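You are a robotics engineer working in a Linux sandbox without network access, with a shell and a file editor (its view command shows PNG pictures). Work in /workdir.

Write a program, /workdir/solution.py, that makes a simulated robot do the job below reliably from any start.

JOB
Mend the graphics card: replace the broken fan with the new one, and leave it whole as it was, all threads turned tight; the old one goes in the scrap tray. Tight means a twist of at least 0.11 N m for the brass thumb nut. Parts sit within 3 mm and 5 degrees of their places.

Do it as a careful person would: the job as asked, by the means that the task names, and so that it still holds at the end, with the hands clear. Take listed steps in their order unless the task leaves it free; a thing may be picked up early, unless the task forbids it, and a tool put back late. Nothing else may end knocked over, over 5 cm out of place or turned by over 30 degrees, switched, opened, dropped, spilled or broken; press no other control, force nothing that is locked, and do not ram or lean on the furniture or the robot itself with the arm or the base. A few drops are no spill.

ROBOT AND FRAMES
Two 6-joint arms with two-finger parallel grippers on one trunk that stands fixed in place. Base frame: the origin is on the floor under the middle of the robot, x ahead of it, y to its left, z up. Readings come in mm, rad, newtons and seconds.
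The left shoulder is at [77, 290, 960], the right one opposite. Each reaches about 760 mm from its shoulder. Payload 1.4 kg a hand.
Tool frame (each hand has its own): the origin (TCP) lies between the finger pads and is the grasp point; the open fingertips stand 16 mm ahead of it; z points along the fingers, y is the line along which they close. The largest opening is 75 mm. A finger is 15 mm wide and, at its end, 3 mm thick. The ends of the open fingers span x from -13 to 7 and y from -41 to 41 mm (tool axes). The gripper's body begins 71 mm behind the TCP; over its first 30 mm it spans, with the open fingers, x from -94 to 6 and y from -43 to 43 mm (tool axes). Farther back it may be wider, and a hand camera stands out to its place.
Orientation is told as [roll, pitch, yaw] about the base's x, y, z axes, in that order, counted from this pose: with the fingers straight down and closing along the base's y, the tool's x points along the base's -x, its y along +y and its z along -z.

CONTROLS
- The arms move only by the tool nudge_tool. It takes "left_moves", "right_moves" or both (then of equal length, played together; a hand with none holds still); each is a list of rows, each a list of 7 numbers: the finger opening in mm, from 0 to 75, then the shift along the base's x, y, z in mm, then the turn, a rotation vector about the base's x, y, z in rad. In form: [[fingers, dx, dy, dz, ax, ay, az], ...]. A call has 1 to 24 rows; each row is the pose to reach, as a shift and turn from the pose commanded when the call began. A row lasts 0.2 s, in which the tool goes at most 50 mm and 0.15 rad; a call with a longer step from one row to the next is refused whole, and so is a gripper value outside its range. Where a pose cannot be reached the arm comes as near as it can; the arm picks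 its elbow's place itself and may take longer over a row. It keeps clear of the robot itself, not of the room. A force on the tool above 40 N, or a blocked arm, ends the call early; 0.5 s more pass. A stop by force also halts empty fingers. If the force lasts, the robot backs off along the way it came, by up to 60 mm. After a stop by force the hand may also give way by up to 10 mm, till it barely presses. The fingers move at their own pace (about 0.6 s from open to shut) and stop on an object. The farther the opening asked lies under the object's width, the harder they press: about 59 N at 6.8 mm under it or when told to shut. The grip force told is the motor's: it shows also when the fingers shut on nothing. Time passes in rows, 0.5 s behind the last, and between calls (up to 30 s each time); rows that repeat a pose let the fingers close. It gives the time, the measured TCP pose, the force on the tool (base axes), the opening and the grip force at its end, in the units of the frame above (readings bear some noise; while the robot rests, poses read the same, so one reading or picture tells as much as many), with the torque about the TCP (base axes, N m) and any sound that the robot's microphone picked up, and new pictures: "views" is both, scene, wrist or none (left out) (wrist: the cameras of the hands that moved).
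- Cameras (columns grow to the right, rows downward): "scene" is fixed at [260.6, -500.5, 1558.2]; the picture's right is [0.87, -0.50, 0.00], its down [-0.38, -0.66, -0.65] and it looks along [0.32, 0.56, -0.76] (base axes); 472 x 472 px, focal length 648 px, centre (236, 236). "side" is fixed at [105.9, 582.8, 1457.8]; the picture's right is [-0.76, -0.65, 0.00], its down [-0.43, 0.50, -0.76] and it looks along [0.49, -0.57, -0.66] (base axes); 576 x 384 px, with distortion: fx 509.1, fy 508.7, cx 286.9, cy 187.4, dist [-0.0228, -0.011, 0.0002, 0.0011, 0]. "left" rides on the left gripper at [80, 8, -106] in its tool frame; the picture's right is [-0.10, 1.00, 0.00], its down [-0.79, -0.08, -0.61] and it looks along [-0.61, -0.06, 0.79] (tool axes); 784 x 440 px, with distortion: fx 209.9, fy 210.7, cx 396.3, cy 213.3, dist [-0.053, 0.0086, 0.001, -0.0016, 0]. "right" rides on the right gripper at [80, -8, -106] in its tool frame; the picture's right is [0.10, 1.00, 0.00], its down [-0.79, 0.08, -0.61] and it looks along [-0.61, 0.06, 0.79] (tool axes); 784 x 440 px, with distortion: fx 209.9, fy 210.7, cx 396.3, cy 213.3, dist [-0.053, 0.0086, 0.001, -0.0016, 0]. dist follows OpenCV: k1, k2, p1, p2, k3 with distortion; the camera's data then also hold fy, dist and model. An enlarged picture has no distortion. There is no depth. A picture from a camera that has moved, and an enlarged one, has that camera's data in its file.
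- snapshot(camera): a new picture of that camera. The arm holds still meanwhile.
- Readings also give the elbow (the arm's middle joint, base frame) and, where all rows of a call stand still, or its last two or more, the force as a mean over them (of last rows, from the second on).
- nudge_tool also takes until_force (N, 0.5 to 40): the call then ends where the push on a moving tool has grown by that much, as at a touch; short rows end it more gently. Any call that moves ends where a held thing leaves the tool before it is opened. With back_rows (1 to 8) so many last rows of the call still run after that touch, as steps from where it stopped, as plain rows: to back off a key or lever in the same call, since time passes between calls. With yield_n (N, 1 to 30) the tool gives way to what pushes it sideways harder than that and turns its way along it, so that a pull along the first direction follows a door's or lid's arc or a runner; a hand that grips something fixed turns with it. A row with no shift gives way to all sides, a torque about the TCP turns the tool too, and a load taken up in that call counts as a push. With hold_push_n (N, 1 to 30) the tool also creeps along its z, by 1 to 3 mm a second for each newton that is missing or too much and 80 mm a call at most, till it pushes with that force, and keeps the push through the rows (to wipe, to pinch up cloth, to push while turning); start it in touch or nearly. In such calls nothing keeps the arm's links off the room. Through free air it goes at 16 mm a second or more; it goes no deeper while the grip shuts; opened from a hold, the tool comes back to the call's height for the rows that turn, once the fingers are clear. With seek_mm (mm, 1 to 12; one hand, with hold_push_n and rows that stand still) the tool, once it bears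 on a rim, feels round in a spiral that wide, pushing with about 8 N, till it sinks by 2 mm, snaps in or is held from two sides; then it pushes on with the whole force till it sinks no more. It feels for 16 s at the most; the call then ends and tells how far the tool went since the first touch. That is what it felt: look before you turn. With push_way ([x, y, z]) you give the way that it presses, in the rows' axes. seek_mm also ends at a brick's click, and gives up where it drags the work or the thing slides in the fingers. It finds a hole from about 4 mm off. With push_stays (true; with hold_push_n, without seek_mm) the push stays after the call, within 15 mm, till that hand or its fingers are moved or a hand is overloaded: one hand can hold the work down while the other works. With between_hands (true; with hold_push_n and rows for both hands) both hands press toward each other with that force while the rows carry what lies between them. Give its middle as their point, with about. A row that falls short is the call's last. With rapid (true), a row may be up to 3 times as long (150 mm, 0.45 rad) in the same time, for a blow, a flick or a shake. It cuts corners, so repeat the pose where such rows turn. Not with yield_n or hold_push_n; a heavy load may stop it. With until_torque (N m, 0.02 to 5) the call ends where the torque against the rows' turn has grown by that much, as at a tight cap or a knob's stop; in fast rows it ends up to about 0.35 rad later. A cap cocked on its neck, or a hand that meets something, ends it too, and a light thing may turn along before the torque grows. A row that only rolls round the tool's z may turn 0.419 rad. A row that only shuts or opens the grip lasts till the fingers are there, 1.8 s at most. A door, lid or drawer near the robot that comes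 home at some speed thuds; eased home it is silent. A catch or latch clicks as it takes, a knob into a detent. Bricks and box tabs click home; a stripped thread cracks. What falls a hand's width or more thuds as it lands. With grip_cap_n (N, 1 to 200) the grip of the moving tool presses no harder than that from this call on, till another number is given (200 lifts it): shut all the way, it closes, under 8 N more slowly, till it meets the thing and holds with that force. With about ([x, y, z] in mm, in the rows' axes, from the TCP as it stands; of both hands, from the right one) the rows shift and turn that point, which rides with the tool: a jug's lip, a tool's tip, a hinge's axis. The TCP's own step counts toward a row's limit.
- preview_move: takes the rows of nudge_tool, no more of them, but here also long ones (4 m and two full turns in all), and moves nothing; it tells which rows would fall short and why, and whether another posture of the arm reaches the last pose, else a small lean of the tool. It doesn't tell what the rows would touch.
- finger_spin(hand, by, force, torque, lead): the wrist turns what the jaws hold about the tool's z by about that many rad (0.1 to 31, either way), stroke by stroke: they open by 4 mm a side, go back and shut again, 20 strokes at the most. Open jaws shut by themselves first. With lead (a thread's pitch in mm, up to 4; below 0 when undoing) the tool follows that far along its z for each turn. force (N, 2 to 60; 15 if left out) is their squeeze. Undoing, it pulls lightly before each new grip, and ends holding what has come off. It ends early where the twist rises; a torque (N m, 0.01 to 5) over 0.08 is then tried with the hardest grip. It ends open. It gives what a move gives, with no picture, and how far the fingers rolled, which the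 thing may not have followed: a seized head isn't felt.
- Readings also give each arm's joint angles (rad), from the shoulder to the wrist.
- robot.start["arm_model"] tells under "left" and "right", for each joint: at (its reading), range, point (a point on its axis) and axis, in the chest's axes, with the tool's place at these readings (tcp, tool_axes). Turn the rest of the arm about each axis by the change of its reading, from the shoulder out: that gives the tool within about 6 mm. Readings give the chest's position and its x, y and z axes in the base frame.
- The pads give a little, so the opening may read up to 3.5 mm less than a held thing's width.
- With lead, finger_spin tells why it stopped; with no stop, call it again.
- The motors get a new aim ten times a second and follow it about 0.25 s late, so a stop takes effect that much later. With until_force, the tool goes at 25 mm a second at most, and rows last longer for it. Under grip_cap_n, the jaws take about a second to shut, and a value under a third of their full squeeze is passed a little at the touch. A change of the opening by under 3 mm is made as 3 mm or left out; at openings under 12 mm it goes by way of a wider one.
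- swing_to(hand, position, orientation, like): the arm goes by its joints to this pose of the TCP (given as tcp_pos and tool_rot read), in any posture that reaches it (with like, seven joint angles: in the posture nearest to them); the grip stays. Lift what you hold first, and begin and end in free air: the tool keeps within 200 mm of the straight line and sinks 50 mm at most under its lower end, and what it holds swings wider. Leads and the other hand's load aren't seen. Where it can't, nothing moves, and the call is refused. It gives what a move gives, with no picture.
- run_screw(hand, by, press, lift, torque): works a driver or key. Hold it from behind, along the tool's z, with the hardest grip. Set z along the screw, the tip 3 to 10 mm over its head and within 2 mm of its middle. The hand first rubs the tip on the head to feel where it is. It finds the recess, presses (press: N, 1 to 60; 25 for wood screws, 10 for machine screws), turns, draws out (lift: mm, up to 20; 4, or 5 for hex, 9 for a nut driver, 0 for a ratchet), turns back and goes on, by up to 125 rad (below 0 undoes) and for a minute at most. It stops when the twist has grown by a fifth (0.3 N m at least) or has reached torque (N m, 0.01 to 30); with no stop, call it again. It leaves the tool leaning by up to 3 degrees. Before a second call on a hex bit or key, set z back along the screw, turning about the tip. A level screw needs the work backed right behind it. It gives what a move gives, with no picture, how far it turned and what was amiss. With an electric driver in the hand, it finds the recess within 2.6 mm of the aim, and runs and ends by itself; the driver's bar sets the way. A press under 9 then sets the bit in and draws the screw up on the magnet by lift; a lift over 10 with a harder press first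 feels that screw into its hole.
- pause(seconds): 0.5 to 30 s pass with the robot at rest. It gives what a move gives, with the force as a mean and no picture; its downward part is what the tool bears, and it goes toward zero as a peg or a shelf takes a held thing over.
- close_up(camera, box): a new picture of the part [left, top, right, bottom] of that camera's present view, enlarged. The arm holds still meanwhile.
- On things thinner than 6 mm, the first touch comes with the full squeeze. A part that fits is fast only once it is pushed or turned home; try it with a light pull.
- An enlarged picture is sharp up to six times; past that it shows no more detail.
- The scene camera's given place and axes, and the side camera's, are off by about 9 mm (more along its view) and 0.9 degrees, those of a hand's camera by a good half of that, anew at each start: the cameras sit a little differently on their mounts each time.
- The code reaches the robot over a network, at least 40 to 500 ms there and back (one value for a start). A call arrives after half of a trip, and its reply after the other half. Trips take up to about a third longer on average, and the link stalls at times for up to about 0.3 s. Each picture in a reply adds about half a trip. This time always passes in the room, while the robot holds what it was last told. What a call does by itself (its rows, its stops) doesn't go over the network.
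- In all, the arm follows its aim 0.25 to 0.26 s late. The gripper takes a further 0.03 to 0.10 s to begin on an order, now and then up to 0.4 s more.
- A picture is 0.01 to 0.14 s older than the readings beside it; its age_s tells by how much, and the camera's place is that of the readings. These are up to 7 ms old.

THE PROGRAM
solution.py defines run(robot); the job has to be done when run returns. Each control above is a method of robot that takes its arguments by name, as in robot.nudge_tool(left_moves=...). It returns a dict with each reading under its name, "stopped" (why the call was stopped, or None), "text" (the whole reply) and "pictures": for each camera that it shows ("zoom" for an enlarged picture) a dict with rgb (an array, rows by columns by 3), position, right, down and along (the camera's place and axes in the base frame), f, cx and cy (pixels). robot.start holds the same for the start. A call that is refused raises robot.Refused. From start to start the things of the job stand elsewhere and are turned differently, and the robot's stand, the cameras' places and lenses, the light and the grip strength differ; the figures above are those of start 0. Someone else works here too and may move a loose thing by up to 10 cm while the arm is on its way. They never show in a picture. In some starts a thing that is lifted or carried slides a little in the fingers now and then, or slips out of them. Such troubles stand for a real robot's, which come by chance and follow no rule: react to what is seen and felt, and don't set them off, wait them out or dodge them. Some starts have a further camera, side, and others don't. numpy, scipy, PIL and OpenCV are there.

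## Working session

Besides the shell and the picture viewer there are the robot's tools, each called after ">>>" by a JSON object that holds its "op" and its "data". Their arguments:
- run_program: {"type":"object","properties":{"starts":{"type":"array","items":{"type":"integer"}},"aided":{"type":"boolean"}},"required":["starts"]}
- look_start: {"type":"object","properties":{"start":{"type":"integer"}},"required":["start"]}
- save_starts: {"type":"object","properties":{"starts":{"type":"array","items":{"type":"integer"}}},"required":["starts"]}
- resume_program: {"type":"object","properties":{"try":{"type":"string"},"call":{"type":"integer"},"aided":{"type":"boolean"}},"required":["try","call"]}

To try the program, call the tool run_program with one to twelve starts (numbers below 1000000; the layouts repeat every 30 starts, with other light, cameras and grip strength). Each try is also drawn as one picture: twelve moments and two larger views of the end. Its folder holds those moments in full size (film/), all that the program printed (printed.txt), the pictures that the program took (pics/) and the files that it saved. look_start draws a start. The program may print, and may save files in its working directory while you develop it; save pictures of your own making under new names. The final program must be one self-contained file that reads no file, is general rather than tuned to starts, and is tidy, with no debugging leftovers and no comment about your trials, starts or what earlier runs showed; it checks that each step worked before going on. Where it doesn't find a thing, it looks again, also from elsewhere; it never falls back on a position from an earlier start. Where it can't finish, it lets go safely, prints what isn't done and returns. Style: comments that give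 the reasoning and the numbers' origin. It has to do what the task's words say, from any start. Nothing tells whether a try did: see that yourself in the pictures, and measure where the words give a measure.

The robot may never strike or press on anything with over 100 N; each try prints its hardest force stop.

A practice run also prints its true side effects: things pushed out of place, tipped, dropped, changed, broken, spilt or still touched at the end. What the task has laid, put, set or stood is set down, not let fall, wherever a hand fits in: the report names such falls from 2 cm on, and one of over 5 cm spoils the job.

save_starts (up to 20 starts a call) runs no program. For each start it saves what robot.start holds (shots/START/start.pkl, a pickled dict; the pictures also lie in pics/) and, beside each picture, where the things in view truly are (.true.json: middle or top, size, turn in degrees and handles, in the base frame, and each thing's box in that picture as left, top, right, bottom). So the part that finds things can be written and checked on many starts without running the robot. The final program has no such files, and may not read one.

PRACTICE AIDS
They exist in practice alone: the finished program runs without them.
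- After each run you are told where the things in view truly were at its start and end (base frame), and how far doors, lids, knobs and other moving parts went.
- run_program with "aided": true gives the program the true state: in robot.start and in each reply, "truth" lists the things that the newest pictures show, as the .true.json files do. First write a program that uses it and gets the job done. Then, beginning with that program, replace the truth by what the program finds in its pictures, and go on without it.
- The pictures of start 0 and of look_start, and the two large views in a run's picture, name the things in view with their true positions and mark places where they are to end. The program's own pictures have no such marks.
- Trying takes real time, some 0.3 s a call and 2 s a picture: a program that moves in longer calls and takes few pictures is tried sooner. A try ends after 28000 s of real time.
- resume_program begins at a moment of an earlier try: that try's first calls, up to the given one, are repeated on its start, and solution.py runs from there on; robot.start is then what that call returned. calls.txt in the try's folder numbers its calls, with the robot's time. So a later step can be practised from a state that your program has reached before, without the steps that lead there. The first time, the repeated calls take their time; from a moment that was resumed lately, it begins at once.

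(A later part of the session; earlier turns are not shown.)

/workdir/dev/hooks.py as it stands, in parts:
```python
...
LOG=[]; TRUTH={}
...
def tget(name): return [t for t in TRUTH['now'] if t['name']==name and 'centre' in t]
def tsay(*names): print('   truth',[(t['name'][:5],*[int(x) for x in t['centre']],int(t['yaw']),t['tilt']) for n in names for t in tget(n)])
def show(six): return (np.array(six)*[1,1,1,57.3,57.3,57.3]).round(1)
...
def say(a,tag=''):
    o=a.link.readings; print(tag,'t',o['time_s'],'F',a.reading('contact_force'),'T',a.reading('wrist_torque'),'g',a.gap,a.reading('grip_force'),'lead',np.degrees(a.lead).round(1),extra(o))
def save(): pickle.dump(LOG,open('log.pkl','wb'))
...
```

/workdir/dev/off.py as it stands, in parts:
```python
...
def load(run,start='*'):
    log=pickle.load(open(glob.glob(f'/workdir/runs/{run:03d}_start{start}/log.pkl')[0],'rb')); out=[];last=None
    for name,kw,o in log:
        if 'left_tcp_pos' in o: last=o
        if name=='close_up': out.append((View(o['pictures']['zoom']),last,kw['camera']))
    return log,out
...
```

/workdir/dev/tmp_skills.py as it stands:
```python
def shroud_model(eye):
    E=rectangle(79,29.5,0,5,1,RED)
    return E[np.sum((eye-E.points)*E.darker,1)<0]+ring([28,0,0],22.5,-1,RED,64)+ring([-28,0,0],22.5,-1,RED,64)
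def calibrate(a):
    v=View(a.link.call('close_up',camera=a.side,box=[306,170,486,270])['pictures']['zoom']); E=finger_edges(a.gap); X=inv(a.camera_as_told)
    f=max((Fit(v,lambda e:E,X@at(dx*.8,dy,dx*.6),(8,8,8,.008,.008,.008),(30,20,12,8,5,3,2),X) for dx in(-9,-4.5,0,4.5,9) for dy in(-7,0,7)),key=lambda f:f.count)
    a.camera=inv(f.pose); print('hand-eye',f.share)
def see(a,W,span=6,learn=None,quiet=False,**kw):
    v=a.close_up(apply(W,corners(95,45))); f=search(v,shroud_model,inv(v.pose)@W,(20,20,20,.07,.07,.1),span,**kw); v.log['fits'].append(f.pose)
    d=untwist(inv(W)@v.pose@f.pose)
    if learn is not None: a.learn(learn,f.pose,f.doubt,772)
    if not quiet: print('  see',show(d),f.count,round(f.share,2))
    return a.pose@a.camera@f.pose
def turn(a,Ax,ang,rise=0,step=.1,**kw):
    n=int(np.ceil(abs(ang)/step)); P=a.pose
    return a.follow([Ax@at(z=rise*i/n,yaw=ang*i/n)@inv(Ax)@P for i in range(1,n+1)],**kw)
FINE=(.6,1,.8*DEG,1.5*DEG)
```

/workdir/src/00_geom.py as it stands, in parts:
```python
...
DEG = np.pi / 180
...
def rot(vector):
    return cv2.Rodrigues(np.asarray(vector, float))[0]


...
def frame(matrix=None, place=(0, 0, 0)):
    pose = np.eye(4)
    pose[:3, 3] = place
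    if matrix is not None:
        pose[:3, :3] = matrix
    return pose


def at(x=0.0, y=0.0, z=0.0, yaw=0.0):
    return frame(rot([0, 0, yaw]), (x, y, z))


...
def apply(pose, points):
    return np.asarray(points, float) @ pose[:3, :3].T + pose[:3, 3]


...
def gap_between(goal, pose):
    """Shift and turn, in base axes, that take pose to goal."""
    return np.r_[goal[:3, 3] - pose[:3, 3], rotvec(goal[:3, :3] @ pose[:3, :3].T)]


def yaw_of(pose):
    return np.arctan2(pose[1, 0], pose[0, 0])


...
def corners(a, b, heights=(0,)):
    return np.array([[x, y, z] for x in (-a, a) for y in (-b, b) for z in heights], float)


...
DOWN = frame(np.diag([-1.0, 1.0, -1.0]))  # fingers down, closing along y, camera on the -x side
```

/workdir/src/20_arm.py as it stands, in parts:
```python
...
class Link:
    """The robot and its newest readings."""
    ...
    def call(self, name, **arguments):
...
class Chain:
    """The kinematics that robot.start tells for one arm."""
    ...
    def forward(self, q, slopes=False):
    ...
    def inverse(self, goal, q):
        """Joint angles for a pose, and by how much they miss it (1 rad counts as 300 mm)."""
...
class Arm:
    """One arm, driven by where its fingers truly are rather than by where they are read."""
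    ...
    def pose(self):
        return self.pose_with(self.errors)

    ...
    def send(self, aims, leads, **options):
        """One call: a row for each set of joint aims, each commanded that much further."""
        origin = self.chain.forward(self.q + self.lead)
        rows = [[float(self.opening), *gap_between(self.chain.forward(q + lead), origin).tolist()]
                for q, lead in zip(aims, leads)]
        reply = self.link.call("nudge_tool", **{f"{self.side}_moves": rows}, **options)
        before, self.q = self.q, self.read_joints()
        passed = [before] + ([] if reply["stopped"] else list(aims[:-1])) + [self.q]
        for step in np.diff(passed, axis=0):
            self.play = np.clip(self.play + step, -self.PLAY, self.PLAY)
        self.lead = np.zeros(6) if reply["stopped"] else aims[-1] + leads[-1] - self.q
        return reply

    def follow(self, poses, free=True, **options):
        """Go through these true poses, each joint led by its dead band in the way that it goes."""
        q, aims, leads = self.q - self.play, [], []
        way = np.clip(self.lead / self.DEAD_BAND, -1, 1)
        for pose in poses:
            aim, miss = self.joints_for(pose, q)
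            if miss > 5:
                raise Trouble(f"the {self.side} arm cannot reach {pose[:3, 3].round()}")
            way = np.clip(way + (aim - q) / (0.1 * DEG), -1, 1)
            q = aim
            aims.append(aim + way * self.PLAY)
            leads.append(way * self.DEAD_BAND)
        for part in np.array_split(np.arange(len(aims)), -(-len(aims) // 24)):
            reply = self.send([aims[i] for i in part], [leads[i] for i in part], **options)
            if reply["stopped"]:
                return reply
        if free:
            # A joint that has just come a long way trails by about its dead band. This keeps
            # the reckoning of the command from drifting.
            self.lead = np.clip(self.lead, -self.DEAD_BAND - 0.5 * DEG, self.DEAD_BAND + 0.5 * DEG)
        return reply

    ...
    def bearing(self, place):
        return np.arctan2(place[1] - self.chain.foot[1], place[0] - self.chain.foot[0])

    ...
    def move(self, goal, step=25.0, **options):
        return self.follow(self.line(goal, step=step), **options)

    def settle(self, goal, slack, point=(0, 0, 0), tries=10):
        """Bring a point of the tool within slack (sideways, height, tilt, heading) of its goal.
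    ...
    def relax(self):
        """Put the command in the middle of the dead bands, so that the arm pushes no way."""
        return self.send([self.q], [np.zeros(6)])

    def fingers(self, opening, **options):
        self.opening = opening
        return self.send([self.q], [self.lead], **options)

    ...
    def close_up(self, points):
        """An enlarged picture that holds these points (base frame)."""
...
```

View /workdir/m.png

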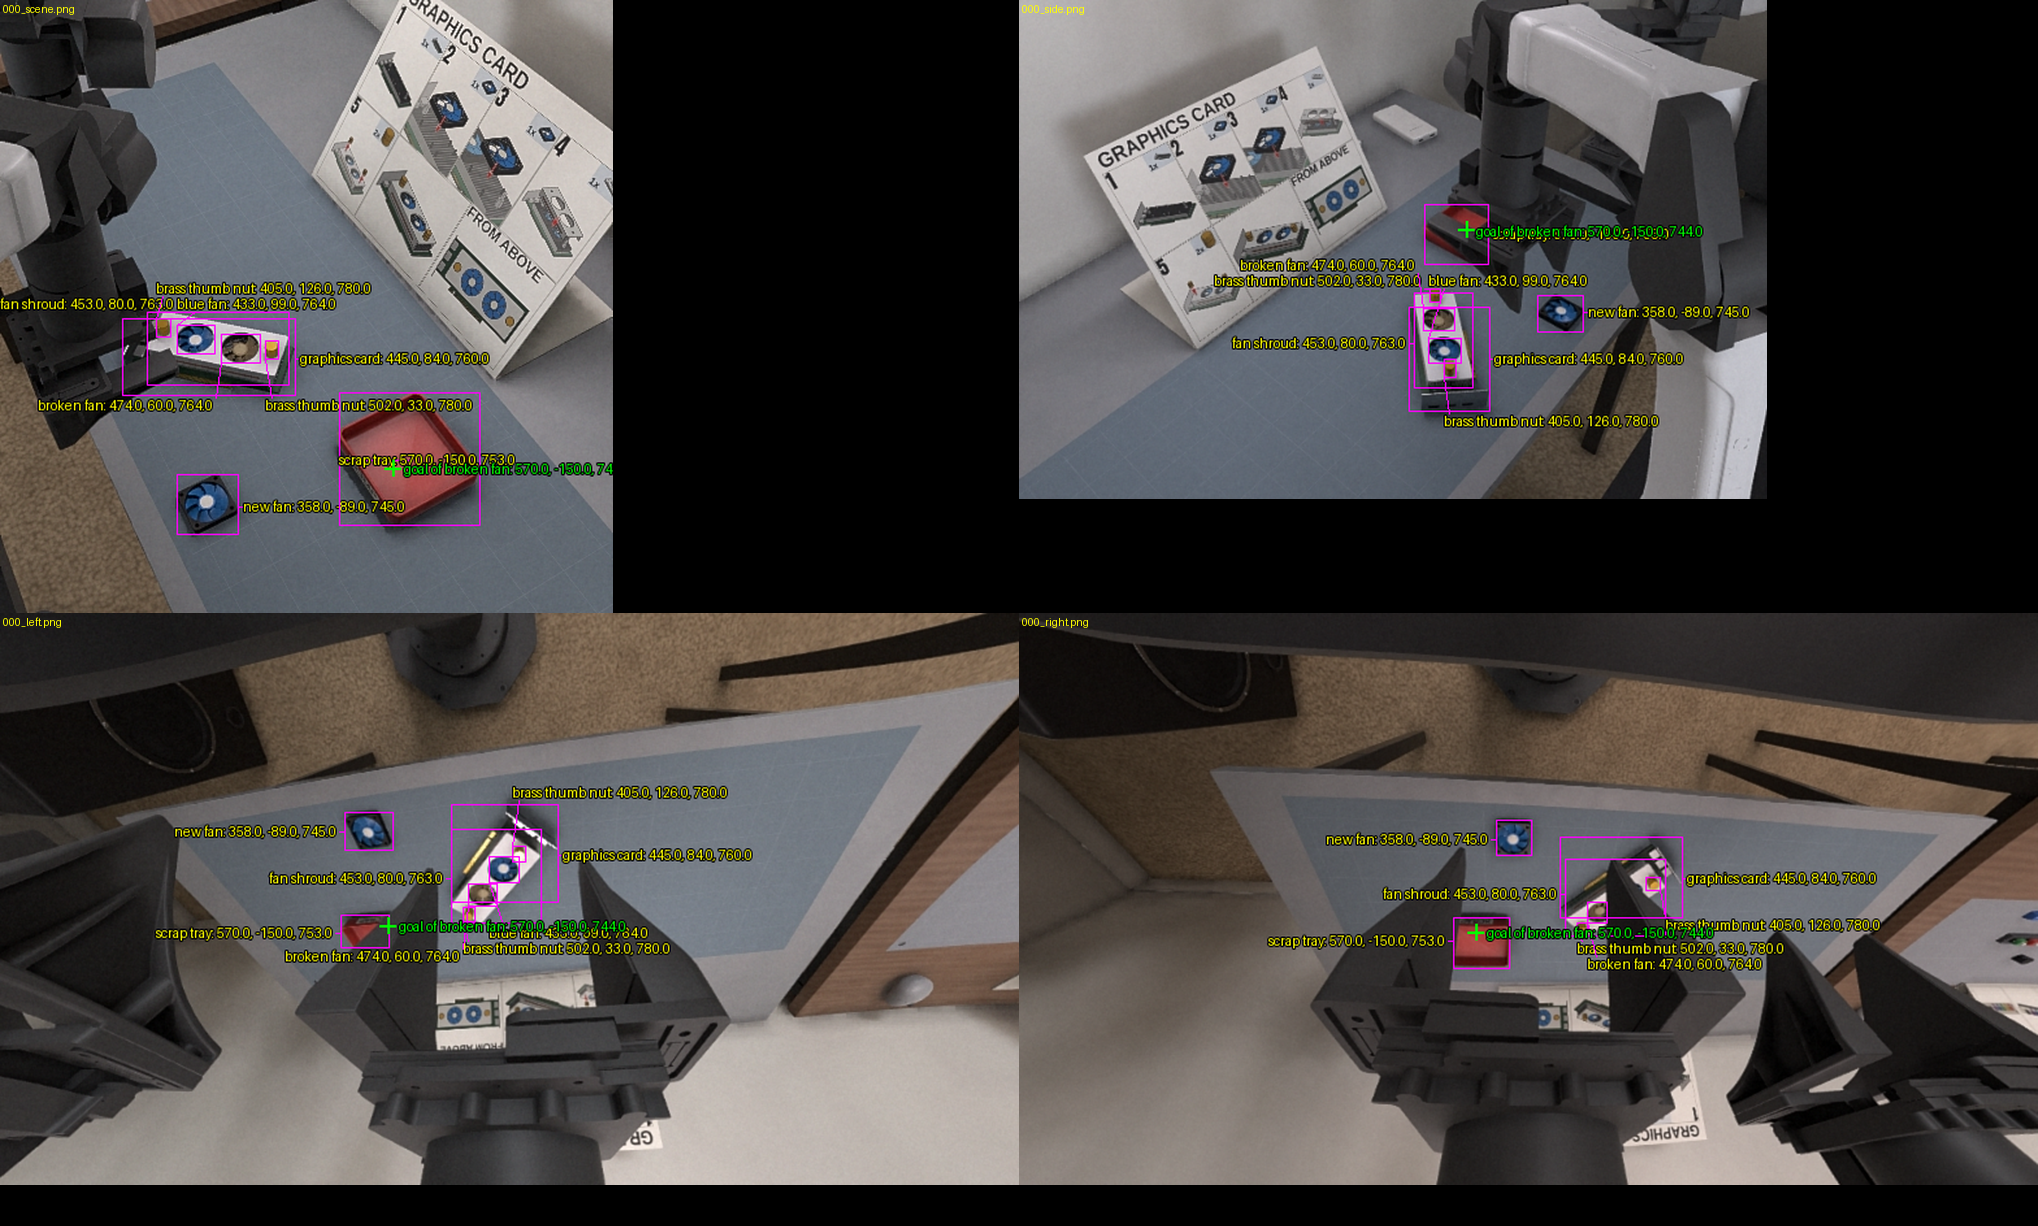

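```bash
cd /workdir; python3 - <<'E'
import re
s=open('src/20_arm.py').read()
old=s[s.index('        origin = self.chain.forward(self.q + self.lead)\n'):s.index('        reply = self.link.call("nudge_tool"')]
new='''        last, rows = self.q + self.lead, []
        origin = self.chain.forward(last)
        for command in np.add(aims, leads):
            step = gap_between(self.chain.forward(command), self.chain.forward(last))
            count = int(max(np.linalg.norm(step[:3]) / 47, np.linalg.norm(step[3:]) / 0.145)) + 1
            for q in np.linspace(last, command, count + 1)[1:]:  # a row: 50 mm and 0.15 rad at most
                rows.append([float(self.opening), *gap_between(self.chain.forward(q), origin).tolist()])
            last = command
'''
s=s.replace(old,new).replace('-(-len(aims) // 24)','-(-len(aims) // 20)')
open('src/20_arm.py','w').write(s)
E
cat > dev/e7.py <<'E'
FINE=(.6,1.5,1*DEG,1.5*DEG)
def run(robot):
    L=Link(robot); TRUTH['now']=robot.start['truth']; LOG.append(('start',{},robot.start)); a=Arm(L,'left')
    sh=tget('fan shroud')[0]; psi=np.radians(sh['yaw']); W=at(*sh['centre'][:2],772,psi)
    try:
        a.move(at(300,420,900)@DOWN); calibrate(a)
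        y0=a.bearing(W[:3,3])-psi; card=object()
        for k,(u,z,dy) in enumerate([(0,110,0),(-50,60,-1.5),(50,60,1.5),(67,50,-1.3)]):
            a.move(W@at(u,0,z,y0+dy)@DOWN)
            W=see(a,W,32,card,turns=(-.07,0,.07),lifts=(-12,0,12),step=3) if k==0 else see(a,W,10,card,lifts=(-4,0,4))
        print(np.degrees(a.errors[:6]),a.errors[6],show(a.errors[7:13]))
        for u in(67,-67):
            a.opening=32; y0=a.bearing(apply(W,[u,0,0]))-yaw_of(W)
            a.move(W@at(u,0,50,y0-1.3)@DOWN); W=see(a,W)
            for k in range(20):
                G=lambda:W@at(u,0,22+k*.3,y0-1.3)@DOWN
                if k==0: a.move(G())
                W=see(a,W,turns=(-.05,0,.05),quiet=True); ok=a.settle(G(),FINE); a.relax(); a.fingers(0); P0=a.pose
                o=turn(a,W@at(u),2.6,.3); P1=a.pose
                a.follow([at(z=5)@a.pose],free=False); lift=a.pose[2,3]-P1[2,3]; say(a,f'{k} {ok} rise {P1[2,3]-P0[2,3]:.1f} lift {lift:.1f}')
                W1=see(a,W,turns=(-.05,0,.05)); tsay('brass thumb nut'); W=W1
                nz=max(t['centre'][2] for t in tget('brass thumb nut'))
                if nz>785 and lift>2.5:
                    a.follow([at(z=4*i)@a.pose for i in range(1,7)],free=False); say(a,'up'); a.close_up(apply(W@at(u),corners(20,20,(0,45)))); tsay('brass thumb nut','fan shroud'); break
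                a.move(P1); a.relax(); a.fingers(32); turn(a,W@at(u),-2.6)
            break
    finally: save()
E
cat > b.sh <<'E'
#!/bin/bash
cd /workdir; cat src/00_geom.py src/10_vision.py src/20_arm.py dev/hooks.py dev/tmp_skills.py dev/$1.py > solution.py
E
chmod +x b.sh; ./b.sh e7
```

```text
(no output)
```

>>> {"op": "run_program", "data": {"starts": [14], "aided": true}}

```text
start 14: the program crashed; ended at 262 s after 208 calls; force stops 0; side effects: none; picture: runs/012_start14/film.png
truly, at the start (base frame, mm): graphics card middle [384.0, 259.0, 760.0], turned -75.0 degrees; blue fan middle [381.0, 278.0, 764.0], turned -75.0 degrees; new fan middle [506.0, 125.0, 745.0], turned 113.0 degrees; fan shroud middle [389.0, 251.0, 763.0], turned -75.0 degrees; brass thumb nut middle [371.0, 316.0, 780.0], turned -75.0 degrees; brass thumb nut middle [406.0, 187.0, 780.0], turned -75.0 degrees; broken fan middle [396.0, 224.0, 764.0], turned -75.0 degrees; scrap tray top [375.0, -44.0, 744.0], turned 5.0 degrees; scrap tray middle [375.0, -44.0, 753.0], turned 5.0 degrees
truly, at the end (base frame, mm): graphics card middle [469.0, 224.0, 760.0], turned -169.0 degrees; blue fan middle [489.0, 225.0, 764.0], turned -169.0 degrees; new fan middle [506.0, 125.0, 745.0], turned 113.0 degrees; fan shroud middle [461.0, 220.0, 763.0], turned -169.0 degrees; brass thumb nut middle [527.0, 232.0, 780.0], turned -169.0 degrees; brass thumb nut middle [395.0, 206.0, 781.0], turned 63.0 degrees; broken fan middle [434.0, 213.0, 764.0], turned -169.0 degrees; scrap tray top [375.0, -44.0, 744.0], turned 5.0 degrees; scrap tray middle [375.0, -44.0, 753.0], turned 5.0 degrees; leaflet middle [781.0, 115.0, 873.0], turned -83.0 degrees
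2, 9, 0)]
3 False rise 0.3 lift 0.3 t 104.2 F [-2.6, -0.2, -3.6] T [-0.08, -0.19, -0.04] g 14.6 49.9 lead [-0.3 -1.7 -1.   1.2 -0.5 -0.2] 
  see [ 0.2  1.  -0.1 -0.4 -0.  -0.3] 120 0.95
   truth [('brass', 372, 315, 780, -74, 0), ('brass', 409, 186, 782, 159, 0)]
4 True rise -0.2 lift 3.9 t 128.8 F [-0.7, 0.2, -3.8] T [0.04, -0.06, -0.08] g 0.0 38.4 lead [-0.2 -1.  -1.3  1.  -0.6 -0.4] 
  see [-9.6 -1.5 -0.9  1.  -1.3 -3.6] 8 0.04
   truth [('brass', 527, 232, 780, -169, 0), ('brass', 395, 206, 781, 63, 0)]
5 True rise 0.1 lift 3.1 t 152.7 F [0.2, -1.1, -3.4] T [0.07, -0.08, 0.0] g 0.0 38.1 lead [-0.3 -1.8 -0.2  0.5 -0.5  0.2] 
  see [  9.  -11.2   6.4   1.9  -0.8  -3.9] 12 0.06
   truth [('brass', 527, 232, 780, -169, 0), ('brass', 395, 206, 781, 63, 0)]
6 True rise -2.4 lift 3.0 t 176.1 F [0.5, -1.5, -2.1] T [-0.09, -0.05, -0.03] g 0.0 38.3 lead [-0.3 -1.4 -0.6  0.9  0.5 -0.5] 
  see [ 0.3 -0.4  1.1 -0.8  2.  -2.2] 12 0.06
   truth [('brass', 527, 232, 780, -169, 0), ('brass', 395, 206, 781, 63, 0)]
7 True rise -1.9 lift 2.0 t 196.2 F [0.1, -0.3, -3.3] T [-0.07, -0.06, 0.0] g 0.0 38.1 lead [-0.3 -1.7 -0.5  0.8  0.4 -0.4] 
  see [ 0.4 -6.3  3.7  0.2 -2.2 -3.4] 23 0.11
   truth [('brass', 527, 232, 780, -169, 0), ('brass', 395, 206, 781, 63, 0)]
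8 True rise -2.3 lift 0.7 t 219.4 F [0.0, -1.4, -3.4] T [-0.04, -0.08, -0.01] g 0.0 39.2 lead [-0.3 -1.6 -0.8  1.2  0.6 -0.5] 
  see [ 2.9 -5.6 -4.   4.1 -1.9  0.6] 21 0.1
   truth [('brass', 527, 232, 780, -169, 0), ('brass', 395, 206, 781, 63, 0)]
9 True rise -3.3 lift 0.5 t 244.6 F [1.2, -0.5, -2.7] T [-0.03, -0.05, -0.01] g 0.0 38.6 lead [-0.3 -1.5 -1.   1.4  0.4 -0.4] 
  see [ 3.1 -9.6  8.2 -3.  -0.2  1.1] 17 0.09
   truth [('brass', 527, 232, 780, -169, 0), ('brass', 395, 206, 781, 63, 0)]
Traceback (most recent call last):
  File "solution.py", line 620, in run
    o=turn(a,W@at(u),2.6,.3); P1=a.pose
  File "solution.py", line 600, in turn
    return a.follow([Ax@at(z=rise*i/n,yaw=ang*i/n)@inv(Ax)@P for i in range(1,n+1)],**kw)
           ~~~~~~~~^^^^^^^^^^^^^^^^^^^^^^^^^^^^^^^^^^^^^^^^^^^^^^^^^^^^^^^^^^^^^^^^^^^^^^
  File "solution.py", line 474, in follow
    raise Trouble(f"the {self.side} arm cannot reach {pose[:3, 3].round()}")
<run_path>.Trouble: the left arm cannot reach [412. 206. 853.]
```

```bash
cd /workdir; head -20 runs/012_start14/printed.txt; python3 - <<'E'
import pickle,numpy as np
L=pickle.load(open('runs/012_start14/log.pkl','rb'))
np.set_printoptions(suppress=True,linewidth=170,precision=1)
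for i,(n,k,o) in enumerate(L[:112]):
    if i<60: continue
    t=[(int(x['centre'][0]),int(x['centre'][1]),int(x['yaw'])) for x in o.get('truth',[]) if x['name']=='fan shroud']
    if n=='nudge_tool': print(i,len(k['left_moves']),o['time_s'],o['left_tcp_pos'],np.round(o['left_tool_rot'],2),o['left_contact_force'],o['left_wrist_torque'],o['left_finger_gap'],t,o['stopped'])
    else: print(i,n,t)
E
```

```text
hand-eye 0.9090909090909091
  see [-5.1 -2.1 -1.2 -1.8  1.6  0.8] 243 0.97
  see [ 0.  -0.6 -0.2  0.1  0.2  0.4] 212 0.99
  see [ 1.2  0.   0.3 -0.  -0.3 -0.4] 189 0.99
  see [ 1.  -3.6  0.6 -0.1 -0.1  0.3] 253 0.97
[-0.99 -0.54 -0.21 -1.18 -0.86 -0.84] -1.7321542504113394 [ 0.3  0.1  0.  -0.1 -0.2  0. ]
  see [ 0.2  0.2 -0.2  0.1 -0.  -0.2] 212 0.96
0 True rise 0.5 lift 0.1 t 37.2 F [-1.7, 0.4, -5.8] T [-0.25, -0.07, -0.07] g 14.3 49.9 lead [-0.2 -1.8 -0.9  1.1 -0.3 -0.4] 
  see [-0.5  1.1 -0.3  0.  -0.  -0.3] 134 0.95
   truth [('brass', 371, 316, 780, -75, 0), ('brass', 406, 187, 780, 73, 0)]
1 True rise 0.6 lift 0.3 t 57.4 F [1.3, -0.4, -4.3] T [-0.23, -0.21, -0.06] g 14.3 50.4 lead [-0.3 -1.9 -0.8  1.  -0.5 -0.5] 
  see [ 0.2  1.2 -0.  -0.1 -0.1 -0.1] 132 0.94
   truth [('brass', 371, 316, 780, -75, 0), ('brass', 407, 187, 781, -140, 0)]
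2 True rise 0.7 lift 0.1 t 78.4 F [-3.8, 0.9, -5.3] T [-0.2, -0.17, -0.03] g 14.3 49.4 lead [-0.2 -1.8 -0.9  1.4 -0.9  0.1] 
  see [ 0.3  1.4  0.4 -0.4 -0.1  0.1] 143 0.96
   truth [('brass', 372, 315, 780, -74, 0), ('brass', 409, 187, 782, 9, 0)]
3 False rise 0.3 lift 0.3 t 104.2 F [-2.6, -0.2, -3.6] T [-0.08, -0.19, -0.04] g 14.6 49.9 lead [-0.3 -1.7 -1.   1.2 -0.5 -0.2] 
  see [ 0.2  1.  -0.1 -0.4 -0.  -0.3] 120 0.95
   truth [('brass', 372, 315, 780, -74, 0), ('brass', 409, 186, 782, 159, 0)]
4 True rise -0.2 lift 3.9 t 128.8 F [-0.7, 0.2, -3.8] T [0.04, -0.06, -0.08] g 0.0 38.4 lead [-0.2 -1.  -1.3  1.  -0.6 -0.4] 
60 1 80.1 [410.0, 187.8, 792.5] [0.1 0.  1. ] [-2.1, 0.7, 0.4] [-0.03, -0.02, -0.01] 14.3 [(391, 251, -74)] None
61 1 81.0 [410.0, 187.7, 792.4] [0.1 0.  1. ] [-2.5, -0.3, 1.0] [-0.03, -0.02, -0.02] 32.5 [(391, 251, -74)] None
62 13 84.2 [405.8, 185.9, 789.1] [ 0.   0.  -0.3] [-3.8, 2.0, 0.2] [0.08, -0.04, 0.06] 32.5 [(391, 251, -74)] None
63 13 87.4 [405.8, 183.6, 788.8] [-0.  -0.  -1.6] [5.4, -2.9, -1.2] [0.03, 0.03, 0.06] 32.5 [(391, 251, -74)] None
64 close_up [(391, 251, -74)]
65 1 88.3 [406.0, 189.3, 791.9] [-0.   0.  -1.6] [-5.2, 3.2, 1.5] [-0.09, -0.01, -0.05] 32.5 [(391, 251, -74)] None
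66 1 89.0 [408.1, 190.3, 795.4] [-0.   0.  -1.6] [-3.1, 1.8, -0.9] [-0.12, 0.0, -0.06] 32.5 [(391, 251, -74)] None
67 1 89.8 [411.3, 187.8, 793.7] [-0.   0.  -1.6] [1.7, -1.0, 0.2] [0.08, 0.02, 0.05] 32.5 [(391, 251, -74)] None
68 1 90.5 [410.9, 187.0, 792.8] [-0.   0.  -1.6] [5.2, -2.4, -1.8] [0.06, -0.01, 0.07] 32.5 [(391, 251, -74)] None
69 1 91.3 [406.3, 189.5, 791.6] [-0.   0.  -1.6] [5.0, -2.3, -2.3] [0.0, -0.05, 0.02] 32.5 [(391, 251, -74)] None
70 1 92.2 [401.5, 192.3, 792.1] [-0.   0.1 -1.6] [-4.3, 2.7, 2.1] [-0.09, 0.01, -0.04] 32.5 [(391, 251, -74)] None
71 1 92.9 [413.8, 186.4, 797.4] [-0.   0.  -1.6] [-2.2, 0.6, -0.9] [0.01, 0.07, 0.07] 32.5 [(391, 251, -74)] None
72 1 93.7 [410.6, 187.8, 795.1] [-0.   0.  -1.6] [-0.1, 1.2, 2.1] [-0.02, -0.01, -0.02] 32.5 [(391, 251, -74)] None
73 1 94.5 [406.9, 189.7, 792.0] [-0.   0.  -1.6] [0.5, 0.6, 1.8] [-0.1, -0.03, 0.0] 32.5 [(391, 251, -74)] None
74 1 95.2 [408.1, 188.9, 791.1] [-0.   0.  -1.6] [5.3, -2.2, -1.9] [-0.03, 0.05, 0.1] 32.5 [(391, 251, -74)] None
75 1 96.0 [408.1, 189.3, 788.5] [-0.   0.  -1.6] [4.0, -1.2, 1.7] [-0.05, 0.06, 0.07] 32.5 [(391, 251, -74)] None
76 1 97.1 [408.6, 189.5, 788.5] [-0.   0.  -1.6] [2.1, -0.8, 0.7] [-0.02, 0.19, 0.05] 14.6 [(391, 251, -74)] None
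77 13 100.3 [407.5, 188.9, 789.0] [ 0.   0.1 -0.3] [-6.1, 1.9, 3.5] [-0.09, 0.13, -0.03] 14.6 [(391, 251, -74)] None
78 13 103.5 [409.0, 186.8, 788.0] [0.1 0.  1. ] [4.6, -0.5, 0.4] [-0.04, -0.29, -0.1] 14.6 [(391, 251, -74)] None
79 1 104.2 [408.3, 186.9, 788.4] [0.1 0.  1. ] [-2.6, -0.2, -3.6] [-0.08, -0.19, -0.04] 14.6 [(391, 251, -74)] None
80 close_up [(391, 251, -74)]
81 1 105.1 [410.6, 186.5, 787.8] [0. 0. 1.] [-2.0, 0.7, -1.5] [-0.07, 0.12, 0.06] 14.6 [(392, 251, -73)] None
82 1 105.8 [410.2, 186.2, 787.6] [0.1 0.  1. ] [-4.8, 0.9, 1.2] [0.13, 0.12, -0.06] 14.6 [(392, 251, -73)] None
83 1 106.8 [410.8, 186.0, 787.6] [0. 0. 1.] [-5.5, 1.7, 0.8] [-0.03, -0.01, -0.11] 32.5 [(392, 251, -73)] None
84 13 110.0 [404.5, 189.9, 785.5] [ 0.   0.1 -0.3] [-4.7, 2.3, 1.9] [0.02, -0.07, 0.3] 34.2 [(402, 254, -86)] None
85 13 113.1 [408.2, 200.7, 785.3] [-0.   0.1 -1.6] [6.0, -0.5, -2.0] [0.03, -0.03, 0.33] 35.0 [(470, 223, -158)] None
86 close_up [(470, 223, -158)]
87 1 114.1 [405.3, 203.5, 785.7] [-0.   0.  -1.6] [5.0, -3.0, -2.8] [0.12, -0.05, 0.35] 34.7 [(468, 221, -162)] None
88 1 114.8 [399.4, 208.4, 787.6] [-0.   0.  -1.6] [5.3, -1.8, -5.2] [0.08, -0.09, 0.24] 33.9 [(463, 221, -166)] None
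89 1 115.6 [397.7, 211.2, 801.9] [-0.1 -0.  -1.7] [4.3, -1.2, -4.2] [0.06, -0.04, 0.28] 33.6 [(461, 220, -169)] None
90 1 116.7 [402.6, 207.0, 809.1] [-0.  -0.1 -1.7] [1.6, -0.3, 0.7] [0.01, -0.02, 0.01] 31.9 [(461, 220, -169)] stopped in row 1 (left hand): the held thing left the tool; the commanded pose is now the measured one
91 1 117.5 [402.9, 209.8, 809.1] [-0.  -0.  -1.7] [-5.4, 1.5, 0.9] [-0.02, -0.01, -0.06] 31.9 [(461, 220, -169)] None
92 1 118.4 [402.2, 211.2, 809.6] [-0.  -0.  -1.7] [-0.9, -0.3, 0.4] [-0.05, 0.03, 0.02] 31.9 [(461, 220, -169)] None
93 1 119.1 [404.3, 212.3, 809.8] [-0.  -0.  -1.7] [2.0, -1.7, -0.2] [-0.08, 0.1, -0.06] 31.9 [(461, 220, -169)] None
94 1 119.9 [404.9, 211.0, 809.7] [-0.  -0.  -1.7] [0.8, -1.0, 0.8] [0.09, 0.01, 0.0] 31.9 [(461, 220, -169)] None
95 1 120.6 [405.0, 211.1, 809.7] [-0.  -0.  -1.7] [1.3, -0.6, 0.3] [0.02, -0.02, 0.01] 31.9 [(461, 220, -169)] None
96 1 121.6 [404.9, 210.9, 809.8] [-0.  -0.  -1.7] [1.6, -1.1, -0.4] [0.02, 0.0, -0.01] 0.0 [(461, 220, -169)] None
97 13 124.8 [402.9, 210.5, 809.9] [-0.1  0.  -0.4] [-4.8, 0.0, -0.1] [0.06, -0.04, -0.06] 0.0 [(461, 220, -169)] None
98 13 127.9 [403.0, 210.2, 808.8] [0.  0.1 0.9] [6.2, -2.2, -0.7] [0.08, 0.04, -0.06] 0.0 [(461, 220, -169)] None
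99 1 128.8 [400.7, 209.7, 812.9] [0.  0.1 0.9] [-0.7, 0.2, -3.8] [0.04, -0.06, -0.08] 0.0 [(461, 220, -169)] None
100 close_up [(461, 220, -169)]
101 1 129.7 [402.0, 210.0, 807.6] [0.  0.1 0.9] [-5.0, -0.6, 0.7] [0.03, 0.09, 0.07] 0.0 [(461, 220, -169)] None
102 1 130.4 [402.4, 209.7, 807.2] [0.  0.1 0.9] [0.4, 0.3, -0.9] [-0.01, -0.03, -0.01] 0.0 [(461, 220, -169)] None
103 1 131.4 [402.3, 209.6, 807.3] [0.  0.1 0.9] [1.3, -0.8, 0.0] [-0.02, 0.02, -0.04] 31.9 [(461, 220, -169)] None
104 13 134.6 [389.4, 209.8, 806.9] [-0.   0.  -0.3] [5.6, -2.5, -1.2] [-0.02, 0.11, 0.07] 31.9 [(461, 220, -169)] None
105 13 137.7 [387.1, 223.5, 805.9] [ 0.  -0.  -1.6] [5.8, -2.8, -1.9] [0.08, 0.04, 0.07] 31.9 [(461, 220, -169)] None
106 close_up [(461, 220, -169)]
107 1 138.9 [395.5, 228.0, 810.3] [ 0.  -0.  -1.7] [-5.2, 2.2, 0.9] [-0.11, -0.02, 0.08] 31.9 [(461, 220, -169)] None
108 1 139.6 [404.2, 230.0, 812.3] [ 0.   0.  -1.7] [-4.8, 2.1, 0.8] [-0.1, -0.03, -0.04] 31.9 [(461, 220, -169)] None
109 1 140.4 [401.7, 232.2, 813.1] [ 0.   0.  -1.7] [1.9, -1.0, -2.3] [-0.06, -0.03, -0.05] 31.9 [(461, 220, -169)] None
110 1 141.2 [400.9, 230.6, 812.5] [ 0.   0.  -1.7] [0.9, -0.1, -3.0] [0.05, 0.02, -0.05] 31.9 [(461, 220, -169)] None
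111 1 141.9 [404.8, 227.2, 812.7] [ 0.   0.  -1.7] [2.5, -0.8, -2.8] [0.08, 0.08, 0.09] 31.9 [(461, 220, -169)] None
```

```bash
cd /workdir; cat > dev/o2.py <<'E'
import pickle,sys,numpy as np
src=''.join(open(f'/workdir/src/{f}').read() for f in ('00_geom.py','10_vision.py','20_arm.py'))
exec(src)
np.set_printoptions(suppress=True,linewidth=190,precision=2)
def load(run):
    import glob
    return pickle.load(open(glob.glob(f'/workdir/runs/{run}*')[0]+'/log.pkl','rb'))
def rp(o,side):
    r,p,y=o[side+'_tool_rot']; return frame(rot([0,0,y])@rot([0,p,0])@rot([r,0,0]),o[side+'_tcp_pos'])@DOWN
def exact(L,side='left'):
    st=L[0][2]; ch=Chain(st['arm_model'][side],st['chest position']); C=rp(st,side); out=[]
    rq=lambda o:ch.inverse(rp(o,side),np.array(o[side+'_joint angles'])[Chain.JOINTS])[0]
    q=rq(st); c=q
    for i,(n,k,o) in enumerate(L):
        if n!='nudge_tool' or side+'_moves' not in k: continue
        r=k[side+'_moves'][-1]; C=frame(rot(r[4:])@C[:3,:3],C[:3,3]+r[1:4]); q1=rq(o)
        if o['stopped']: C=rp(o,side)
        c1=ch.inverse(C,q1)[0]; out.append(dict(i=i,n=len(k[side+'_moves']),q0=q,q1=q1,c0=c,c1=c1,o=o,k=k)); q,c=q1,c1
    return ch,out
E
python3 - <<'E'
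exec(open('/workdir/dev/o2.py').read())
L=load('012'); ch,R=exact(L)
for r in R:
    if r['i']<78 and (r['i']<26 or r['i']>56): print(r['i'],r['n'],'dq',np.degrees(r['q1']-r['q0']),'c-q',np.degrees(r['c1']-r['q1']),'reckoned-exact',np.degrees(r['k']['aim']+r['k']['lead']-r['c1']).round(1),r['o']['left_finger_gap'])
E
```

```text
1 4 dq [ -8.33   9.     4.04 -12.06  -0.63  -7.12] c-q [-0.7   0.77  0.41 -0.95 -0.84 -1.21] reckoned-exact [-0.  0. -0.  0. -0. -0.] 75.0
3 8 dq [ 31.47  15.19 -15.89   0.2   -0.58  22.07] c-q [ 0.13  0.94 -1.24  1.22  0.04  0.97] reckoned-exact [-0.   0.  -0.   0.  -0.   0.1] 75.0
5 15 dq [ -0.8   -5.9   20.41 -12.44   1.13 -84.02] c-q [-0.36 -1.13  0.48 -0.88  0.91 -1.99] reckoned-exact [-0.   0.1  0.1 -0.2 -0.   0.1] 75.0
7 15 dq [  0.3   11.67 -17.2    5.85  -0.02  83.81] c-q [-0.44  1.03 -0.86  0.44  0.57  1.87] reckoned-exact [-0.1 -0.1  0.4 -0.3 -0.1  0.8] 75.0
8 15 dq [ 0.38 -4.1   5.98 -2.57  0.4  86.7 ] c-q [ 0.47 -0.95  0.2  -0.5   0.59  1.07] reckoned-exact [ 0.  -0.3  0.7 -0.4  0.   0.9] 75.0
10 14 dq [  6.49  10.37 -15.24   5.48  -0.02 -72.28] c-q [ 0.39  0.96 -0.67  0.42  0.08 -1.82] reckoned-exact [ 0.  -0.3  0.7 -0.5 -0.1  0. ] 75.0
11 14 dq [  8.53  -3.04   6.35  -3.7   -0.08 -71.51] c-q [ 0.32 -1.3   0.28 -0.52  0.35 -1.66] reckoned-exact [ 0.1 -0.2  0.6 -0.3 -0.1  0. ] 75.0
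13 2 dq [ 0.72 -1.57  2.42 -0.9  -0.37 -9.49] c-q [ 0.42 -1.49  0.57 -0.59 -0.51 -1.52] reckoned-exact [ 0.1 -0.2  0.5 -0.3 -0.   0.6] 32.5
15 2 dq [ 0.05  3.37  2.27 -4.78  0.06 -0.9 ] c-q [ 0.45  0.54  0.76 -1.28 -0.03 -0.75] reckoned-exact [ 0.1 -0.2  0.5 -0.3 -0.   0.6] 32.5
17 1 dq [-0.07 -0.03 -0.   -1.11 -0.1   0.19] c-q [ 0.   -1.37 -0.29 -0.45 -0.77  0.62] reckoned-exact [ 0.1 -0.2  0.3  0.3 -0.1  0.6] 32.5
18 1 dq [-0.15 -0.38 -0.01  0.66 -0.56  0.47] c-q [ 0.08 -1.5  -0.29  0.69 -0.52  0.89] reckoned-exact [ 0.1 -0.2  0.3  0.3 -0.1  0.6] 32.5
19 1 dq [-0.06 -0.08 -0.03  0.66  0.25  0.41] c-q [ 0.   -1.54 -0.27  0.59  0.91  0.74] reckoned-exact [ 0.1 -0.2  0.3  0.3 -0.1  0.6] 32.5
20 1 dq [ 0.32  0.03 -0.06 -0.02  0.87 -1.03] c-q [ 0.49  0.13 -0.23 -0.28  0.85 -0.91] reckoned-exact [ 0.1 -0.2  0.3  0.3 -0.   0.6] 32.5
21 1 dq [ 0.4   0.01  0.01 -0.02  0.19 -0.11] c-q [ 0.44  0.15 -0.31 -0.27 -0.13  0.53] reckoned-exact [ 0.1 -0.2  0.3  0.3 -0.1  0.6] 32.5
22 1 dq [-0.13  0.02 -0.   -0.02  0.01 -0.13] c-q [ 0.06  0.14 -0.29 -0.27  0.04 -0.48] reckoned-exact [ 0.1 -0.2  0.3  0.3 -0.   0.6] 32.5
23 1 dq [ 0.06  0.01 -0.01 -0.09  0.1  -0.05] c-q [-0.01  0.13 -0.28 -0.19 -0.05 -0.42] reckoned-exact [ 0.1 -0.2  0.3  0.3 -0.1  0.6] 14.3
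24 13 dq [ -6.66   6.17 -10.94   5.17  -1.12  66.39] c-q [-0.34  1.34 -0.77  0.25 -0.21  2.03] reckoned-exact [-0.2 -0.5  1.  -0.3 -0.4  0.4] 14.3
25 13 dq [-6.86 -5.74 10.15 -5.03 -0.55 67.71] c-q [-0.04 -1.14  0.46 -0.73 -0.11  2.26] reckoned-exact [-0.1 -0.9  1.6 -1.  -0.3  0.4] 14.3
57 1 dq [-0.06 -0.01 -0.1   0.44 -0.07  0.45] c-q [-0.05 -1.04 -1.13  1.39 -0.57  0.76] reckoned-exact [-0.2 -0.7  0.2 -0.  -0.3 -0.6] 14.3
59 1 dq [ 0.25  0.02 -0.06 -0.06  0.09 -0.03] c-q [ 0.06 -0.39 -0.74  0.11 -0.64 -0.69] reckoned-exact [-0.2 -0.7  0.2 -0.  -0.3 -0.6] 14.3
60 1 dq [ 0.05  0.04  0.01 -0.09  0.1   0.06] c-q [ 0.14  0.71 -0.29  0.15  0.2   0.33] reckoned-exact [-0.2 -0.8  0.3 -0.1 -0.3 -0.4] 14.3
61 1 dq [-0.   -0.07  0.14 -0.18 -0.04 -0.01] c-q [ 0.14  0.78 -0.43  0.33  0.24  0.33] reckoned-exact [-0.2 -0.8  0.3 -0.1 -0.3 -0.4] 32.5
62 13 dq [  6.75   5.39  -8.32   2.9    0.04 -66.78] c-q [ 0.37  0.77 -0.53 -0.11 -0.45 -1.62] reckoned-exact [-0.3 -0.3 -0.5  0.9 -0.6 -0.5] 32.5
63 13 dq [  6.18  -6.68  11.43  -6.29  -1.46 -68.25] c-q [ 0.08 -1.28  0.55 -0.47 -0.1  -1.95] reckoned-exact [-0.1  0.  -1.1  1.7 -0.1 -0.3] 32.5
65 1 dq [-0.04  0.26 -0.85  1.72  1.7  -0.16] c-q [ 0.19  1.3  -0.76  0.65  1.1   0.99] reckoned-exact [-0.1  0.  -1.1  1.4 -0.1  0.9] 32.5
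66 1 dq [ 0.02  0.06 -0.89  0.79  0.79  1.35] c-q [ 0.14 -0.12 -0.64  0.4   0.75  0.86] reckoned-exact [-0.2  0.1 -1.1  1.4 -0.2  0.9] 32.5
67 1 dq [-0.01 -0.07  0.38 -1.47 -0.36 -0.17] c-q [ 0.15  0.04  0.71 -0.99 -0.71 -0.72] reckoned-exact [-0.1  0.  -1.1  1.5 -0.1  0.9] 32.5
68 1 dq [-0.02 -0.01  0.18 -0.13 -0.45 -0.83] c-q [ 0.16 -1.18  0.92  0.12 -0.63 -0.9 ] reckoned-exact [-0.1  0.1 -1.1  1.5 -0.1  0.9] 32.5
69 1 dq [-0.01 -0.09  0.59  0.43  0.05 -0.39] c-q [ 0.16 -1.32  0.5   0.66  0.09  0.48] reckoned-exact [-0.1  0.1 -1.1  1.4 -0.1  0.9] 32.5
70 1 dq [ 0.06  0.12 -0.09  1.2   0.44  1.2 ] c-q [ 0.09  1.3  -1.    0.94  0.63  0.66] reckoned-exact [-0.2  0.  -1.1  1.4 -0.1  0.9] 32.5
71 1 dq [ 0.04 -0.04 -1.66 -0.62  0.01 -0.04] c-q [ 0.1  -0.02 -0.42 -0.85  0.14 -0.85] reckoned-exact [-0.1  0.1 -1.1  1.5 -0.1  0.9] 32.5
72 1 dq [-0.01  0.17  0.38  0.11 -0.04  0.01] c-q [ 0.16  1.31  0.67  0.1   0.18 -0.01] reckoned-exact [-0.1  0.  -1.1  1.4 -0.1  0.9] 32.5
73 1 dq [-0.01  0.35  0.35  0.2   0.05  0.02] c-q [0.16 1.11 0.69 0.52 0.09 0.25] reckoned-exact [-0.1  0.  -1.   1.4 -0.1  0.9] 32.5
74 1 dq [ 0.04 -0.1   0.35 -0.82 -0.   -0.04] c-q [ 0.11 -1.45  0.75 -0.64  0.15 -0.85] reckoned-exact [-0.1  0.  -1.1  1.5 -0.1  0.9] 32.5
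75 1 dq [-0.07  0.05  0.58 -0.87 -0.08 -0.42] c-q [ 0.22 -0.07  0.48 -0.58  0.22 -0.47] reckoned-exact [-0.1  0.  -1.1  1.5 -0.1  0.9] 32.5
76 1 dq [ 0.06  0.04 -0.02 -0.04  0.26 -0.16] c-q [ 0.15 -0.11  0.51 -0.54 -0.04 -0.3 ] reckoned-exact [-0.1  0.  -1.1  1.4 -0.1  0.9] 14.6
77 13 dq [ -6.28   6.36 -11.4    6.33  -0.27  66.45] c-q [-0.25  1.54 -0.23 -0.31 -0.49  2.01] reckoned-exact [-0.3 -0.4 -0.3  0.7 -0.4  0.7] 14.6
```

```bash
cd /workdir; python3 - <<'E'
exec(open('/workdir/dev/o2.py').read())
for run in('011','012'):
    L=load(run); ch,R=exact(L)
    R=[r for r in R if r['o']['left_finger_gap']>30 and not(run=='012' and 83<r['i']<91)]
    for part in np.array_split(np.arange(len(R)),3):
      s=''
      for j in range(6):
        for sg in(1,-1):
            v=[np.degrees(R[i]['c1'][j]-R[i]['q1'][j]) for i in part if R[i]['n']<3 and sg*np.degrees(R[i]['q1'][j]-R[i]['q0'][j])>.2 and sg*(R[i]['c1'][j]-R[i]['c0'][j])>0]
            s+=f' {np.median(v):5.2f}~{np.std(v):.2f}' if v else '     -     '
        s+=' |'
      print(run,len(R),s)
L=load('012')
for n,k,o in L[:6]:
    if n=='close_up': print({a:b for a,b in o['pictures']['zoom'].items() if a!='rgb'}); break
print(L[3][2]['left_tool_rot'],L[3][2]['text'])
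E
```

```text
011 21      -          -      |     -      -1.48~0.03 |     -          -      |     -      -0.40~0.00 |  0.50~0.00     -      |  0.76~0.05 -0.74~0.00 |
011 21      -          -      |     -      -1.36~0.00 |     -          -      |     -          -      |  0.61~0.00 -0.67~0.00 |  0.91~0.09 -0.79~0.06 |
011 21      -          -      |  1.25~0.00 -1.24~0.00 |     -          -      |     -      -0.57~0.00 |  0.59~0.00     -      |  0.42~0.00 -0.77~0.05 |
012 114   0.44~0.03     -      |  1.18~0.33 -1.49~0.08 |  0.64~0.10 -0.92~0.30 |  0.65~0.24 -0.53~0.33 |  0.75~0.18 -0.65~0.13 |  0.86~0.15 -0.88~0.26 |
012 114      -      -0.19~0.12 |  1.08~0.14     -      |  0.68~0.10 -0.71~0.24 |  0.81~0.21 -0.61~0.10 |  0.83~0.17 -0.75~0.08 |  0.59~0.11 -0.70~0.17 |
012 114   0.51~0.05 -0.20~0.08 |  1.19~0.15     -      |     -      -0.68~0.21 |  0.82~0.25 -0.56~0.19 |  0.79~0.09 -0.84~0.09 |  0.88~0.11 -0.71~0.18 |
{'position': array([ 219.6,  427.2, 1005.9]), 'right': array([ 0.1 ,  1.  , -0.01]), 'down': array([ 0.8 , -0.07,  0.6 ]), 'along': array([ 0.6 , -0.06, -0.8 ]), 'f': 902.4, 'cx': 392.3, 'cy': 192.7, 'age_s': 0.027}
[-0.009, 0.007, -0.16] time_s: 3.8
left_tcp_pos: [386.8, 248.2, 877.8]
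left_tool_rot: [-0.009, 0.007, -0.16]
left_contact_force: [-6.3, 1.0, -0.3]
left_wrist_torque: [0.01, 0.0, -0.07]
left_finger_gap: 75.0
left_grip_force: 0.0
left_joint angles: [0.154, 0.459, 0.0, 1.67, 1.019, 1.562, -0.007]
left_elbow: [194.9, 278.7, 1197.2]
right_tcp_pos: [268.9, 13.9, 958.9]
right_tool_rot: [0.007, 0.009, 0.016]
right_contact_force: [-0.3, 0.7, 0.3]
right_wrist_torque: [-0.03, -0.01, -0.02]
right_finger_gap: 75.0
right_grip_force: 0.1
right_joint angles: [0.89, 0.522, 0.0, 1.25, 1.37, 1.56, 0.874]
right_elbow: [155.1, -181.9, 1189.0]
left joints allow a turn about the tool's z of: [2.094, -2.094]
chest position: [0.1, -0.0, 960.0]
chest axes: [[1.0, 0.0, 0.0], [0.0, 1.0, 0.0], [0.0, 0.0, 1.0]]
```

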